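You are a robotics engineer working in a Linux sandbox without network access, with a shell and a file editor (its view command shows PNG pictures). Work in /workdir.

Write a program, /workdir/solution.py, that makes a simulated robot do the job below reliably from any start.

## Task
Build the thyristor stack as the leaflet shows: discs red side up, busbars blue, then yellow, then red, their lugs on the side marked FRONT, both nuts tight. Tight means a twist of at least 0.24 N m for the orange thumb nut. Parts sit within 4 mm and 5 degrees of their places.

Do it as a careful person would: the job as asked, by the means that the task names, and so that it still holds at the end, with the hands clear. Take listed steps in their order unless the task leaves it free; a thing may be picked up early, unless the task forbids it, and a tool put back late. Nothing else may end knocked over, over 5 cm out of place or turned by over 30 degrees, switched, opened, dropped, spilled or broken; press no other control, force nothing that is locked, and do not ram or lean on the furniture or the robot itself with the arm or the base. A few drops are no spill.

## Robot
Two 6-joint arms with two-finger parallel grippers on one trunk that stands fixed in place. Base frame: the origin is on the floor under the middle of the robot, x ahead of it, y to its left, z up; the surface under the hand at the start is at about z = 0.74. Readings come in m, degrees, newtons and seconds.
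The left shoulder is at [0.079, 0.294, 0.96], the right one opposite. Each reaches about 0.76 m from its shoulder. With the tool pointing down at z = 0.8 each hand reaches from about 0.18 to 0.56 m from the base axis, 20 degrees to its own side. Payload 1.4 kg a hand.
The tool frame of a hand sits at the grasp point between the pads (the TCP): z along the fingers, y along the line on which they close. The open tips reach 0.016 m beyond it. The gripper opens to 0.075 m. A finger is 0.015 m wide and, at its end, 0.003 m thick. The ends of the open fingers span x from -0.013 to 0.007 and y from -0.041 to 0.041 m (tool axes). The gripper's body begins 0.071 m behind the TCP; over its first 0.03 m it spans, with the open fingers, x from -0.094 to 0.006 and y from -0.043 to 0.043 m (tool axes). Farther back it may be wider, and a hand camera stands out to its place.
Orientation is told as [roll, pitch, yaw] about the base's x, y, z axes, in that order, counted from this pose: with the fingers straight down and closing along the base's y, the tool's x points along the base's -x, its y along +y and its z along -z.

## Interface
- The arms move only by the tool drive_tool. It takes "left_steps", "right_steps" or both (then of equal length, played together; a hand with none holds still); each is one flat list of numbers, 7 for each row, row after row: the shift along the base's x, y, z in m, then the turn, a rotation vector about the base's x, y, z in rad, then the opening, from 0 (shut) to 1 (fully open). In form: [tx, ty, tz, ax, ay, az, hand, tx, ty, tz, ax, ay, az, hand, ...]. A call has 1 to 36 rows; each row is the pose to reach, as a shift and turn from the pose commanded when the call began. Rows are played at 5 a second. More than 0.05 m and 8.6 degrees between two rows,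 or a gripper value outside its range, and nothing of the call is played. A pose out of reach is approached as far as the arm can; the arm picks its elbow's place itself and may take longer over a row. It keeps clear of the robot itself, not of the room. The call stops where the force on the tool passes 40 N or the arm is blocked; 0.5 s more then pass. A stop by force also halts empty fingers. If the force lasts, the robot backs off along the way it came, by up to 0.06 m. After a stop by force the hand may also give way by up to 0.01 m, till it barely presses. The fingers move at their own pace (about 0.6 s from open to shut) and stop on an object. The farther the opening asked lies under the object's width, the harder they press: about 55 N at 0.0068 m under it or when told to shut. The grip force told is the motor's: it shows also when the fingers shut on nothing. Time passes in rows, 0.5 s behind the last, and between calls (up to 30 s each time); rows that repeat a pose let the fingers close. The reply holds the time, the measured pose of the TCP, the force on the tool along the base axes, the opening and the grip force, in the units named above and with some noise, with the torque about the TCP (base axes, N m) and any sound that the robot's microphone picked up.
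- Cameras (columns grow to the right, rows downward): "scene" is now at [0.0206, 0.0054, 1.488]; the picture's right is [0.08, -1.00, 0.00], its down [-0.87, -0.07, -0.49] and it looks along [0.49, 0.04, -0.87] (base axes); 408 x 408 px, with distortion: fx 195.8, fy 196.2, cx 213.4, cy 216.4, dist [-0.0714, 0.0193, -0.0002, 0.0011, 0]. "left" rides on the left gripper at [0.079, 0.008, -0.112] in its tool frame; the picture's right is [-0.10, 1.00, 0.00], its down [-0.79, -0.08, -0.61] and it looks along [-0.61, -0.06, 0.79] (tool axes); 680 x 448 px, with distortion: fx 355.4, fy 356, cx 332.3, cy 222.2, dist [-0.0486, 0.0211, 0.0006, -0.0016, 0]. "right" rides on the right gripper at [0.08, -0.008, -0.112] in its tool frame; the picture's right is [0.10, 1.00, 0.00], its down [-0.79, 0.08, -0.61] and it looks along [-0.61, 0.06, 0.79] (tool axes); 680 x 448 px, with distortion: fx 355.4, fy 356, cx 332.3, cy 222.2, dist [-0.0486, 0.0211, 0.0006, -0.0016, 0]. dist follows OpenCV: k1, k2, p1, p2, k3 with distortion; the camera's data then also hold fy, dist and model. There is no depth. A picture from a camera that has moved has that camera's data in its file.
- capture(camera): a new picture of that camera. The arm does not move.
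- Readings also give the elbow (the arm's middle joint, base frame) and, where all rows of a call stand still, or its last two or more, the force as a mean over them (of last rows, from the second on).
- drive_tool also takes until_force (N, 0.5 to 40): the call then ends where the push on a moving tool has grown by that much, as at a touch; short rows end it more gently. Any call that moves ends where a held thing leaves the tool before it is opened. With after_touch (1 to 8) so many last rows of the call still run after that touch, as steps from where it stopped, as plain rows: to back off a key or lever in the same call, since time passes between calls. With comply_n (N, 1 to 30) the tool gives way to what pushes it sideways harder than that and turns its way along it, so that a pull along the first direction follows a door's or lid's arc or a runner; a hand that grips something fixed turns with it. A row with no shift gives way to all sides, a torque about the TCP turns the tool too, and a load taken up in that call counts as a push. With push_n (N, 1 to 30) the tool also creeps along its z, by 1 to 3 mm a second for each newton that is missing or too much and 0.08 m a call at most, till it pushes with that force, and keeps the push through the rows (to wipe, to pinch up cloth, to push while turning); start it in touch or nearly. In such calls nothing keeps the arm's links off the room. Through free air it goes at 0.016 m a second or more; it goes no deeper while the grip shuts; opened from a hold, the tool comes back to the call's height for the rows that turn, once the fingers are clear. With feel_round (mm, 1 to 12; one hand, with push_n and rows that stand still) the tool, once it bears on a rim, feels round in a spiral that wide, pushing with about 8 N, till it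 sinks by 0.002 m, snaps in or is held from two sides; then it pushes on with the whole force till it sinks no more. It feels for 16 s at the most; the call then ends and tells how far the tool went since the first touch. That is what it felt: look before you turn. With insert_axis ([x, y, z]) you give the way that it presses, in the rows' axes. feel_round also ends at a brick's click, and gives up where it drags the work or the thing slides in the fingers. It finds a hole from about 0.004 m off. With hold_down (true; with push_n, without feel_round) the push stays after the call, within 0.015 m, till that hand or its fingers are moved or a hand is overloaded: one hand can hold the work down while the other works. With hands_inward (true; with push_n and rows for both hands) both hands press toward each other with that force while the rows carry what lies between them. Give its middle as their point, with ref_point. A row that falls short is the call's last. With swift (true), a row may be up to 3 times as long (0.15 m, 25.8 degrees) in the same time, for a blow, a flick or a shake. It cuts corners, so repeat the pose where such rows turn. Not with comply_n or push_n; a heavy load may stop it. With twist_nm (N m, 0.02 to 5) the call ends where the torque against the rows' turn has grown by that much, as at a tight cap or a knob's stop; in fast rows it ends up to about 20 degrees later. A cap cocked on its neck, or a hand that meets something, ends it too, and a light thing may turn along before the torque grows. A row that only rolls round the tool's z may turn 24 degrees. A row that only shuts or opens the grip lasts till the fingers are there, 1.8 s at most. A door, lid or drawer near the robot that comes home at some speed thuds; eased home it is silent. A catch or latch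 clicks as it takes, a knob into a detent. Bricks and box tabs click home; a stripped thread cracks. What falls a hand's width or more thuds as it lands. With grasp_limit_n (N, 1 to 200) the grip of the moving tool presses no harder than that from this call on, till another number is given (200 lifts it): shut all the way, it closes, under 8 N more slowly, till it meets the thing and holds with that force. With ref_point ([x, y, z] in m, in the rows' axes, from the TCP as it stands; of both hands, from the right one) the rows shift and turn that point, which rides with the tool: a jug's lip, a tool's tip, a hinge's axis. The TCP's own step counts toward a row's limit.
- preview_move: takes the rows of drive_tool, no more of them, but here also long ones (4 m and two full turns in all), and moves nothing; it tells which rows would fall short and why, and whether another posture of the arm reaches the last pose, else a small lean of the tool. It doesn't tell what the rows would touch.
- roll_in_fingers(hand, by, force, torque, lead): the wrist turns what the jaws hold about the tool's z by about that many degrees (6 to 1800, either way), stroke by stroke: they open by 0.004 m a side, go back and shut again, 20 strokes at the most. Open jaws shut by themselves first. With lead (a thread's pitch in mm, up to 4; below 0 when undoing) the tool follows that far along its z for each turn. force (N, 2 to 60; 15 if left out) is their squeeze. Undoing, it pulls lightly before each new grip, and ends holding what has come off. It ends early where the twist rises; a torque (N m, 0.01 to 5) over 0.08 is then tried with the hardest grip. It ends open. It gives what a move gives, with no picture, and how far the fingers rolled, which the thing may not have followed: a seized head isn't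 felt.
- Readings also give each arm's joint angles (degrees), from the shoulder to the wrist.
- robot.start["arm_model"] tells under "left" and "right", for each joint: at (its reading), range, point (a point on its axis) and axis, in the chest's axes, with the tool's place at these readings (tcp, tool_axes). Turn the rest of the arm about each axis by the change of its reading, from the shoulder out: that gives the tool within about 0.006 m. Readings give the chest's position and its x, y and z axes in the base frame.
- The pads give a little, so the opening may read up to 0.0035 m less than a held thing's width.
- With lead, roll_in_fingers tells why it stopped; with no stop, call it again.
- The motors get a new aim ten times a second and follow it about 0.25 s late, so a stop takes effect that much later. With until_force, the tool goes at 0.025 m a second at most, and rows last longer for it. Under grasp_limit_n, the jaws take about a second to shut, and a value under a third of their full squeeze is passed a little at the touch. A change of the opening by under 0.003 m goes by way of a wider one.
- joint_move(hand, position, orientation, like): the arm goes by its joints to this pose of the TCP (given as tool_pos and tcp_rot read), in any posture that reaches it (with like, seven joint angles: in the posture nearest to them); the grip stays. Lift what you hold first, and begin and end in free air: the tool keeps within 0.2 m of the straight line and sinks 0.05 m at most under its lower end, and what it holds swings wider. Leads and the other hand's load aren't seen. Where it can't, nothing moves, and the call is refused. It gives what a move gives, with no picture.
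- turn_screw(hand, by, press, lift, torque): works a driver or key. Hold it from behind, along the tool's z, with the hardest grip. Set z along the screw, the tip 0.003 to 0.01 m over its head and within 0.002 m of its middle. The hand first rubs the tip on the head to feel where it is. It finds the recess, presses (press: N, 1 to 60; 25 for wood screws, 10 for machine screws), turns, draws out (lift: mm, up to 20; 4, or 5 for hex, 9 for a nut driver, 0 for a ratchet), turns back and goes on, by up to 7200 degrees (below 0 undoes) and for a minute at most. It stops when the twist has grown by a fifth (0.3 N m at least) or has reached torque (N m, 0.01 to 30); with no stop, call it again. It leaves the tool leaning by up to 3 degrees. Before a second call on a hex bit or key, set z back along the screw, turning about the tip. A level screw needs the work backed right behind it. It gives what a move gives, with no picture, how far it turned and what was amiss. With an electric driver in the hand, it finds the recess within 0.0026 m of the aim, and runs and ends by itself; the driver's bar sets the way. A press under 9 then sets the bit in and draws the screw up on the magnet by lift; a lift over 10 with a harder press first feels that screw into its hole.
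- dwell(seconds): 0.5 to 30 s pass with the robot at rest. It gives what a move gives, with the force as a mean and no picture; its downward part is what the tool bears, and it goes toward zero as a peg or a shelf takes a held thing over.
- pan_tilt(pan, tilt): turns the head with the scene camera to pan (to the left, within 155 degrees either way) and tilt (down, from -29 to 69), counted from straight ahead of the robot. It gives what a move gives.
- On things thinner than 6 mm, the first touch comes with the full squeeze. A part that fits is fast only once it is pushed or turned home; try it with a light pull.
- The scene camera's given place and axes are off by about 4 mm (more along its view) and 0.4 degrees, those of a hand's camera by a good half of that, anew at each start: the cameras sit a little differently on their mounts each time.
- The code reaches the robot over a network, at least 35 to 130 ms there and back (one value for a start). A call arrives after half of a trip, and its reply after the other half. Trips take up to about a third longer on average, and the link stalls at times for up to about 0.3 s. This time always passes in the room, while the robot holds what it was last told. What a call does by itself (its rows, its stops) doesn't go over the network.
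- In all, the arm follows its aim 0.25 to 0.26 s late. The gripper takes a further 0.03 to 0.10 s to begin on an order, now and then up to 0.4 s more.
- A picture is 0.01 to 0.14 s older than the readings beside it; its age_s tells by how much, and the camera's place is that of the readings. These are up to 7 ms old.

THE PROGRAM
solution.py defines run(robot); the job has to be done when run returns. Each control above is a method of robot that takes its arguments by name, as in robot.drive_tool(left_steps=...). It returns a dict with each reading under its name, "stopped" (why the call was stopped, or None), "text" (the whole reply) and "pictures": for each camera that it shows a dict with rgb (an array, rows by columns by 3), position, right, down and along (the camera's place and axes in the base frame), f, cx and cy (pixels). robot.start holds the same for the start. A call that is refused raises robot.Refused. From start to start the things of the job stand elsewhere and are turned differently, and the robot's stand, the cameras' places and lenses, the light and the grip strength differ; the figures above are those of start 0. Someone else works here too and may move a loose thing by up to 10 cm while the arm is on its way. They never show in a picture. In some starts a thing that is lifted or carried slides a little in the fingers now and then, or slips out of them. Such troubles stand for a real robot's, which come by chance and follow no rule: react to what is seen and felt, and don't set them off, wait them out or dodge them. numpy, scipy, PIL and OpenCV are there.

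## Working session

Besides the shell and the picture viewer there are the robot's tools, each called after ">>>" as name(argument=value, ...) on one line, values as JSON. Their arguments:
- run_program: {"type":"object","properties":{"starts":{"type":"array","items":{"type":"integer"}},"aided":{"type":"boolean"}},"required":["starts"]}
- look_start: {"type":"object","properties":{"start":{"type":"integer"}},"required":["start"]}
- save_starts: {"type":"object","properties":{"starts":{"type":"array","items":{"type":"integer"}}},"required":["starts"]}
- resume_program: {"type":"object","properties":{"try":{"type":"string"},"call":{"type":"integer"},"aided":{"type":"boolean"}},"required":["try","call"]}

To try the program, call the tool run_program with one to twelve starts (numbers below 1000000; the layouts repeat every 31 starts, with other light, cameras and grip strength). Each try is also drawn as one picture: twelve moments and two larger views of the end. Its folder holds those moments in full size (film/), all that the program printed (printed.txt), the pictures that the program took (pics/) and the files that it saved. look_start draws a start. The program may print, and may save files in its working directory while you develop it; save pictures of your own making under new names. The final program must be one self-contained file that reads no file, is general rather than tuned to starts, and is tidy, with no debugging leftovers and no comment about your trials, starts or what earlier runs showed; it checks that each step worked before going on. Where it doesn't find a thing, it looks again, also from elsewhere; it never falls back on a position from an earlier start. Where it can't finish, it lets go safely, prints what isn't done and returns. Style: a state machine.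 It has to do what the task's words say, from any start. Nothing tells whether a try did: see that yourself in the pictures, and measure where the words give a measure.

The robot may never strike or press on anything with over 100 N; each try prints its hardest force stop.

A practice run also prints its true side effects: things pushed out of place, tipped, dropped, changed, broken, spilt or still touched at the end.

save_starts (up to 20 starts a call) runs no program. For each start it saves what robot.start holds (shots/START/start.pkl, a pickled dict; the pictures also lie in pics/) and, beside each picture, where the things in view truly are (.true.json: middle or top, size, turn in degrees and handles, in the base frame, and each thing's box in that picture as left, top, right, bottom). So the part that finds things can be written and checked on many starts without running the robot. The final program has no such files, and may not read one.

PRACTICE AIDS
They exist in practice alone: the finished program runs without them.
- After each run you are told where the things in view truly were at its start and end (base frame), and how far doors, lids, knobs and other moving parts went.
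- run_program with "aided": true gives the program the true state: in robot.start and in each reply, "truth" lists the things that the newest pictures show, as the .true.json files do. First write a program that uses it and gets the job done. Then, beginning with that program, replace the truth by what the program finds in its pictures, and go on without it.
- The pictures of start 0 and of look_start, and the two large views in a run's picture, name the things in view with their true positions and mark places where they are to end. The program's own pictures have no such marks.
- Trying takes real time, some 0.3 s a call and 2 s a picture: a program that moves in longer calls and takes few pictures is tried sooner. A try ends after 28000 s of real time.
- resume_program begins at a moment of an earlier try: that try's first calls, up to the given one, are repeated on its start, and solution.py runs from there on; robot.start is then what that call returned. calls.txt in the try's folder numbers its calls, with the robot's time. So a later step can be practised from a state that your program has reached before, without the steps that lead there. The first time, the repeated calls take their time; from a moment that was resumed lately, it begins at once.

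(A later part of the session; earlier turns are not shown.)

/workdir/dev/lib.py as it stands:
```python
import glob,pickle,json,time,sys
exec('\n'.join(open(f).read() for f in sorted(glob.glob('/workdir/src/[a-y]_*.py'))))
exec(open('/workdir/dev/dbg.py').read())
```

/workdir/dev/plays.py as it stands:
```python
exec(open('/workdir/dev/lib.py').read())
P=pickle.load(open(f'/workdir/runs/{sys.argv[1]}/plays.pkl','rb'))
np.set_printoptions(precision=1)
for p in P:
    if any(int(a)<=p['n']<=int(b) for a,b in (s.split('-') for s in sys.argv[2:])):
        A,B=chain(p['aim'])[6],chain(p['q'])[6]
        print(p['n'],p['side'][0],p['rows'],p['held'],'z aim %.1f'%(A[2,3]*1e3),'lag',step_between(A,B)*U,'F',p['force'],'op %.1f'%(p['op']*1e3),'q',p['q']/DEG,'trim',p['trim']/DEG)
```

View /workdir/m.png

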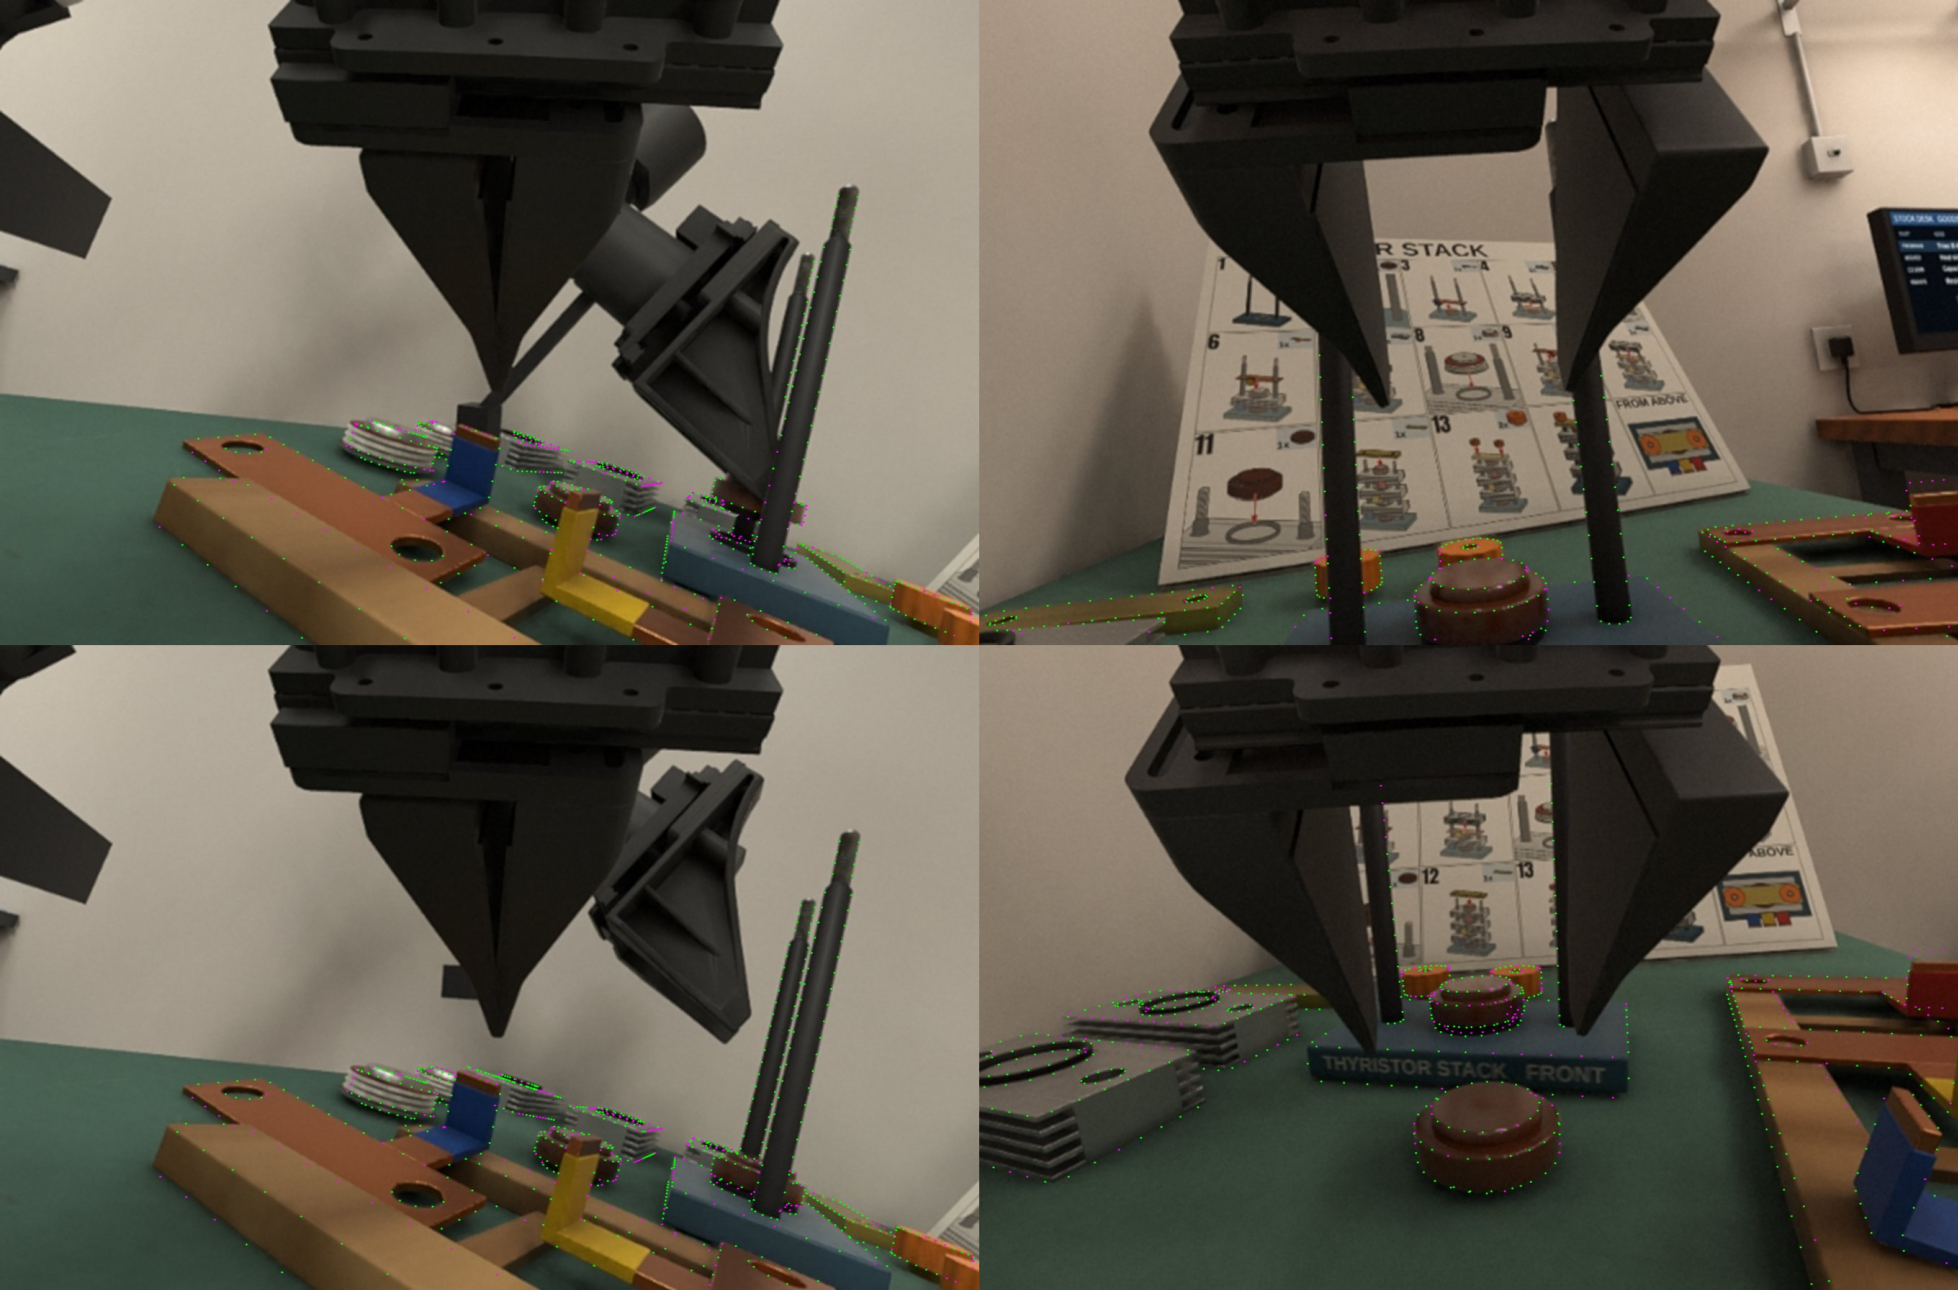

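```bash
cd /workdir; grep -n -B7 -A7 "TROUBLE" runs/017_start22/log.txt | sed -n 17,110p | cut -c1-210; python3 dev/plays.py 017_start22 950-962 1033-1041
```

```text
441-#933 SET_ASIDE 1845s 
442-#939  look l seen 11 innov 1.0 clam!0.30/20/0 | insu 0.66/32/7 true-est [-10.26  11.04   0.15] tilt 0
443-#939 CHOOSE 1856s 
444-#939 FETCH 1860s insulator left cost 2.8 lean 19 at [-0.  0.  7.] w42 from [ -33. -109.]/-32 to [ -39. -111.]/-34
445-#942  look l seen 10 innov 0.5  | insu 0.68/28/4 true-est [-10.29  11.44   0.22] tilt 0
446-#953  look l seen 9 innov 0.4  | insu 0.00/0/inf true-est [-7.18 11.43  1.41] tilt 2 inhand [ 0.42 -0.75  1.91 -0.    0.   -0.  ]
447-#953 SET_ASIDE 1881s 
448:#955 TROUBLE a move was refused (row 1 steps farther than a row can; nothing moved)
449-#955 RECOVER 1884s 
450-#957  look l seen 11 innov 0.4  | insu 0.00/0/inf true-est [-6.81 11.25  1.05] tilt 0 inhand [ 0.42 -0.75  1.91 -0.    0.   -0.  ]
451-#958 SET_ASIDE 1893s 
452:#962 TROUBLE a move was refused (row 1 steps farther than a row can; nothing moved)
453-#962 RECOVER 1898s 
454-#964  look l seen 10 innov 1.6  | insu 0.00/0/inf true-est [-7.11 11.39  1.4 ] tilt 1 inhand [ 0.42 -0.75  1.91 -0.    0.   -0.  ]
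455-#964 SET_ASIDE 1901s 
456-#971  look l seen 11 innov 0.2  | insu 0.00/0/inf true-est [-6.65 11.95 -1.56] tilt 0
457-#971 CHOOSE 1914s 
458-#971 FETCH 1916s insulator left cost 5.2 lean -1 at [-0.  0.  5.] w42 from [ -52. -131.]/-29 to [ -45. -111.]/86
459-#974  look l seen 9 innov 0.6  | insu 0.00/0/inf true-est [-6.65 11.95 -1.56] tilt 0
460:#974 TROUBLE the insulator is not seen
461-#974 RECOVER 1923s 
462-#977 CHOOSE 1929s 
463-#977 SEARCH 1929s 
464-#979  found insulator  true-est [-10.09  14.84   0.04] tilt 0
465-#979  look l seen 13 innov 1.4 busb!0.63/120/3 | insu 0.84/61/0 true-est [-10.09  14.84   0.04] tilt 0
466-#979  room mat [-277.49 -249.96] [276.12 750.16] leaflet [ -2.53 294.53  -1.32] 14 lost [] unseen 105
467-#979 SEARCH 1934s 
--
488-#1021  look l seen 10 innov 0.7  | insu 0.88/57/2 true-est [-8.31 14.87 -0.02] tilt 0
489-#1026  look l seen 10 innov 0.5  | insu 0.77/47/2 true-est [-7.86 12.95  0.96] tilt 1 inhand [-0.94  0.49 -2.29 -0.19  0.65  0.01]
490-#1026 SET_ASIDE 2035s 
491-#1032  look l seen 9 innov 1.0  | insu 0.83/60/1 true-est [-8.85 14.62 -0.21] tilt 0
492-#1032 CHOOSE 2044s 
493-#1032 FETCH 2048s insulator left cost 2.4 lean 20 at [0. 0. 7.] w42 from [-29. -79.]/-29 to [-21. -87.]/-16
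494-#1035  look l seen 8 innov 0.9  | insu 0.79/61/2 true-est [-8.82 14.47 -0.3 ] tilt 0
495:#1039 TROUBLE the insulator slipped out
496-#1039 RECOVER 2059s 
497-#1039 AFTER_DROP 2059s 
498-#1040   STOP stopped in row 2 (left hand): the held thing left the tool; the commanded pose is now the measured one
499-#1041 CHOOSE 2061s 
500-#1041 SEARCH 2061s 
501-#1043  found insulator  true-est [-9.15 13.65 -0.01] tilt 0
502-#1043  look l seen 13 innov 0.4  | insu 0.85/61/0 true-est [-9.15 13.65 -0.01] tilt 0
--
810-#1737  look l seen 13 innov 1.0 busb!0.61/57/25 | insu 0.74/35/1 true-est [-7.89 15.34 -0.98] tilt 0
811-#1741  look l seen 10 innov 0.7 busb!0.55/87/10 | insu 0.00/0/inf true-est [-11.61  15.33  -1.09] tilt 0 inhand [ 0.24 -0.44  1.73 -0.   -0.   -0.  ]
812-#1741 SET_ASIDE 3475s 
813-#1748  look l seen 11 innov 0.8  | insu 0.00/0/inf true-est [-12.08  17.8    0.34] tilt 0
814-#1748 CHOOSE 3486s 
815-#1748 FETCH 3488s insulator left cost 4.7 lean 50 at [-0.  0.  7.] w42 from [  10. -125.]/66 to [  2. -95.]/77
816-#1751  look l seen 11 innov 1.5 busb!0.51/104/1 | insu 0.69/13/2 true-est [-10.04  15.4    0.32] tilt 0
817:#1753 TROUBLE a move was refused (row 1 steps farther than a row can; nothing moved)
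818-#1753 RECOVER 3494s 
819-#1757 CHOOSE 3499s 
820-#1757 FETCH 3501s insulator left cost 4.8 lean 50 at [-0.  0.  7.] w42 from [   8. -122.]/66 to [ -6. -98.]/76
821-#1760  look l seen 11 innov 1.7 busb!0.51/102/16 | insu 0.62/13/1 true-est [-10.14  15.2    0.33] tilt 0
822:#1763 TROUBLE a move was refused (row 1 steps farther than a row can; nothing moved)
950 l 1 None z aim -208.6 lag [ 3.6 -0.2 10.4 -0.2 -0.7  0.2] F [0. 0. 0.] op 56.9 q [-23.   52.9  65.1  26.2   2.7  -7.8] trim [ 0.1  1.5  0.2 -0.7 -0.3  0. ]
951 l 1 None z aim -208.6 lag [ 4.6 -1.2 10.4 -0.2 -0.7  0.2] F [0. 0. 0.] op 40.3 q [-23.   53.2  64.6  26.5   2.7  -7.8] trim [ 0.1  1.5  0.2 -0.7 -0.3  0. ]
952 l 6 insulator z aim -168.7 lag [ -2.3   1.7 -13.4   0.5   0.9   0.1] F [0.  0.  0.4] op 40.3 q [-23.   51.2  63.9  30.9   2.6  -7.8] trim [ 0.1  1.5  0.2 -0.7 -0.3  0. ]
954 l 4 insulator z aim -124.7 lag [ -1.3   0.1 -13.3   0.1   1.1  -0.1] F [0.  0.  0.4] op 40.3 q [-21.6  46.1  62.9  34.7  -1.2   2.5] trim [ 0.1  1.5  0.2 -0.7 -0.3  0. ]
956 l 6 insulator z aim -84.8 lag [ 0.1 -0.6 -6.8  0.2  0.5 -0. ] F [0.  0.  0.4] op 40.3 q [-21.7  43.   57.7  42.5  -0.9   2.5] trim [ 0.   0.5  0.1 -0.3 -0.1 -0. ]
958 r 15 None z aim 56.5 lag [ 1.5 -0.9  1.3 -0.  -0.5  0. ] F [0. 0. 0.] op 0.0 q [-16.7 -10.5  90.8  75.3   5.6 -10.2] trim [ 0.   0.1 -0.3 -0.1 -0.1  0.1]
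959 l 3 insulator z aim -122.9 lag [-0.1  0.3 -3.3 -0.   0.4  0.1] F [0.  0.  0.4] op 40.3 q [-22.1  43.9  64.1  35.    0.5  -1.5] trim [ 0.   0.5  0.1 -0.3 -0.1 -0. ]
960 l 5 insulator z aim -162.8 lag [-1.6  0.4 -4.3  0.1  0.6  0. ] F [0.  0.  0.4] op 40.3 q [-22.2  47.4  67.7  28.1   0.5  -1.5] trim [ 0.   0.5  0.1 -0.3 -0.1 -0. ]
961 l 3 insulator z aim -180.8 lag [-1.6  0.3 -4.2  0.1  0.6  0.1] F [0.  0.  0.4] op 40.3 q [-22.2  49.4  68.7  25.2   0.6  -1.6] trim [ 0.   0.5  0.1 -0.3 -0.1 -0. ]
1033 l 3 None z aim -136.7 lag [ 0.3 -0.8  0.  -0.3  0.  -0.2] F [0. 0. 0.] op 57.2 q [-23.   44.5  65.8  32.6  -5.6  15.1] trim [-0.   0.2 -0.1 -0.2 -0.1  0.1]
1034 l 5 None z aim -161.8 lag [ 1.2 -0.6  1.  -0.1 -0.3  0. ] F [0. 0. 0.] op 57.2 q [-23.8  53.6  54.9  33.9  -4.9  14.3] trim [-0.   0.2 -0.1 -0.2 -0.1  0.1]
1036 l 2 None z aim -171.7 lag [-0.5  0.1 -0.9 -0.1  0.1 -0.1] F [0. 0. 0.] op 57.2 q [-23.8  54.4  56.1  32.2  -5.2  14.5] trim [-0.   0.2 -0.1 -0.2 -0.1  0.1]
1037 l 4 None z aim -190.1 lag [ 0.1 -0.2 -0.7 -0.1  0.  -0.1] F [0. 0. 0.] op 57.2 q [-23.8  56.3  56.9  29.4  -5.1  14.4] trim [-0.   0.2 -0.1 -0.2 -0.1  0.1]
1038 l 1 None z aim -190.1 lag [ 0.  -0.2 -0.8 -0.1 -0.1  0. ] F [0. 0. 0.] op 40.3 q [-23.9  56.2  57.2  29.1  -5.   14.3] trim [-0.   0.2 -0.1 -0.2 -0.1  0.1]
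1040 l 4 None z aim -153.3 lag [0. 0. 0. 0. 0. 0.] F [0. 0. 0.] op 0.0 q [-23.7  52.9  54.4  35.3  -5.1  14.4] trim [-0. -0. -0. -0. -0. -0.]
1041 l 5 None z aim -150.5 lag [-1.3 -0.3 -1.4  0.3  0.5  0.1] F [0. 0. 0.] op 0.0 q [-23.   44.1  70.1  29.1  -5.2  15.1] trim [-0. -0. -0. -0. -0. -0.]
```

```bash
cd /workdir; sed -n '952,964p' runs/017_start22/calls.txt | cut -c1-200; ls runs/017_start22 | grep -v "^dbg\|^ck"; du -sh runs/*; df -h /workdir | tail -1; python3 dev/plays.py 017_start22 940-949 1749-1763
```

```text
952 1328.7 s drive_tool
953 1328.7 s capture
954 1330.5 s drive_tool
955 1332.3 s drive_tool
956 1332.3 s capture
957 1336.4 s drive_tool
958 1337.8 s drive_tool
959 1339.4 s drive_tool
960 1340.6 s drive_tool
961 1342.4 s drive_tool
962 1342.4 s capture
963 1344.2 s drive_tool
964 1345.8 s drive_tool
calls.txt
film
film.png
log.txt
pics
plays.pkl
printed.txt
solution.py
1.1M	runs/002_start1
5.8M	runs/004_start0
8.8M	runs/005_start0
11M	runs/006_start0
3.8M	runs/007_start0
3.7M	runs/007_start21
63M	runs/007_start7
67M	runs/008_start0
66M	runs/008_start21
65M	runs/008_start22
5.0M	runs/009_start0
4.0M	runs/010_start0
37M	runs/011_start0
13M	runs/012_start0
11M	runs/012_start22
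3.1M	runs/013_start22
4.5M	runs/014_start0
7.5M	runs/015_start0
21M	runs/016_start0
15M	runs/016_start22
152M	runs/017_start0
301M	runs/017_start22
/dev/vda        252G  2.5G   79G   3% /
940 l 3 None z aim -128.5 lag [-2.   1.2 -1.9  0.3  0.6  0.1] F [0. 0. 0.] op 56.9 q [-22.6  41.3  69.6  32.6   0.4  -0.7] trim [ 0.   0.1  0.   0.3 -0.1  0. ]
941 l 5 None z aim -164.3 lag [-1.   0.9  0.   0.1  0.4  0.1] F [0. 0. 0.] op 56.9 q [-22.7  48.   65.9  29.2   0.3  -0.7] trim [ 0.   0.1  0.   0.3 -0.1  0. ]
943 l 3 None z aim -174.8 lag [-2.9  0.8 -1.5  0.2  0.7 -0. ] F [0. 0. 0.] op 56.9 q [-22.8  49.   67.   27.4   0.4  -0.7] trim [ 0.   0.1  0.   0.3 -0.1  0. ]
944 l 1 None z aim -188.9 lag [-0.2 -0.5 -0.5  0.1  0.1 -0.1] F [0. 0. 0.] op 56.9 q [-23.2  51.8  64.7  28.6   2.6  -7.6] trim [ 0.   0.1 -0.1  0.1 -0.1  0. ]
945 l 1 None z aim -188.9 lag [ 1.4  0.4  0.9 -0.   0.1  0. ] F [0. 0. 0.] op 56.9 q [-22.9  51.9  64.2  28.9   2.4  -7.6] trim [ 0.1  0.  -0.1  0.  -0.2 -0. ]
946 l 1 None z aim -188.9 lag [ 0.9 -0.1  0.2 -0.   0.1 -0.1] F [0. 0. 0.] op 56.9 q [-23.   51.9  64.4  28.8   2.3  -7.6] trim [ 0.  -0.   0.1 -0.1 -0.1 -0. ]
947 l 6 None z aim -192.9 lag [-1.8  0.6 -2.1  0.2  0.5  0.2] F [0. 0. 0.] op 56.9 q [-22.7  51.2  67.7  24.3   0.5  -1. ] trim [ 0.  -0.   0.1 -0.1 -0.1 -0. ]
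948 l 1 None z aim -208.6 lag [ 2.6 -1.8 11.2 -0.2 -1.  -0.2] F [0. 0. 0.] op 56.9 q [-23.2  52.5  65.7  25.7   2.6  -7.6] trim [ 0.  -0.1  0.1 -0.2 -0.2  0.1]
949 l 1 None z aim -208.6 lag [ 3.5 -0.3 10.9 -0.2 -0.9  0.2] F [0. 0. 0.] op 56.9 q [-23.   52.7  65.4  25.9   2.7  -7.8] trim [ 0.1  0.7  0.1 -0.4 -0.2 -0. ]
1749 l 6 None z aim -121.6 lag [-0.9 -0.1 -1.5  0.4 -0.   0.2] F [0. 0. 0.] op 56.5 q [-24.9  23.7 112.  -20.8  -7.    9.8] trim [ 0.2  0.2 -0.3  0.   0.   0.1]
1750 l 5 None z aim -161.4 lag [-0.5  0.6 -0.5  0.1  0.2  0.2] F [0. 0. 0.] op 56.5 q [-24.7  30.8 113.4 -29.3  -7.4   9.7] trim [ 0.2  0.2 -0.3  0.   0.   0.1]
1752 l 3 None z aim -172.0 lag [-0.   0.7 -1.4  0.  -0.   0.1] F [0. 0. 0.] op 56.5 q [-24.2  33.5 112.8 -31.4  -7.8   9.8] trim [ 0.2  0.2 -0.3  0.   0.   0.1]
1754 l 4 None z aim -172.0 lag [-0.   0.4 -1.1  0.  -0.   0.1] F [0. 0. 0.] op 56.5 q [-24.3  33.5 112.8 -31.3  -7.7   9.8] trim [ 0.1  0.1 -0.3  0.1  0.   0. ]
1755 l 5 None z aim -136.3 lag [-0.2  0.1 -0.9 -0.2 -0.1  0.2] F [0. 0. 0.] op 56.5 q [-23.9  24.1 116.4 -25.7  -8.    9.9] trim [ 0.1  0.1 -0.3  0.1  0.   0. ]
1756 r 4 None z aim 56.6 lag [ 0.4 -1.   0.9  0.  -0.3  0.1] F [0. 0. 0.] op 0.0 q [-17.3 -10.   90.5  75.8   5.8 -11. ] trim [ 0.2 -0.  -0.2  0.1 -0.2 -0. ]
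1757 l 12 None z aim 61.1 lag [-1.1  1.3 -0.3 -0.2  0.1 -0. ] F [0. 0. 0.] op 0.0 q [ 15.6 -11.2  90.7  74.1  -4.1  20.4] trim [ 0.1  0.1 -0.3  0.1  0.   0. ]
1758 l 12 None z aim -121.7 lag [ 0.5  1.1  1.5 -0.2 -0.2  0.3] F [0. 0. 0.] op 57.2 q [-24.2  23.8 111.4 -20.7  -7.9   9.7] trim [ 0.1  0.1 -0.3  0.1  0.   0. ]
1759 l 5 None z aim -161.4 lag [-0.4  0.1 -0.2  0.1  0.2  0.2] F [0. 0. 0.] op 57.2 q [-24.5  31.2 112.5 -28.7  -7.6   9.7] trim [ 0.1  0.1 -0.3  0.1  0.   0. ]
1761 l 3 None z aim -172.4 lag [-1.2 -0.5  0.4  0.1  0.   0. ] F [0. 0. 0.] op 57.2 q [-24.7  33.1 112.9 -31.   -7.7   9.8] trim [ 0.1  0.1 -0.3  0.1  0.   0. ]
1762 l 4 None z aim -190.3 lag [-3.1 -0.6 -1.9  0.3  0.5 -0. ] F [0. 0. 0.] op 57.2 q [-24.9  37.  112.8 -34.4  -7.6   9.7] trim [ 0.1  0.1 -0.3  0.1  0.   0. ]
```

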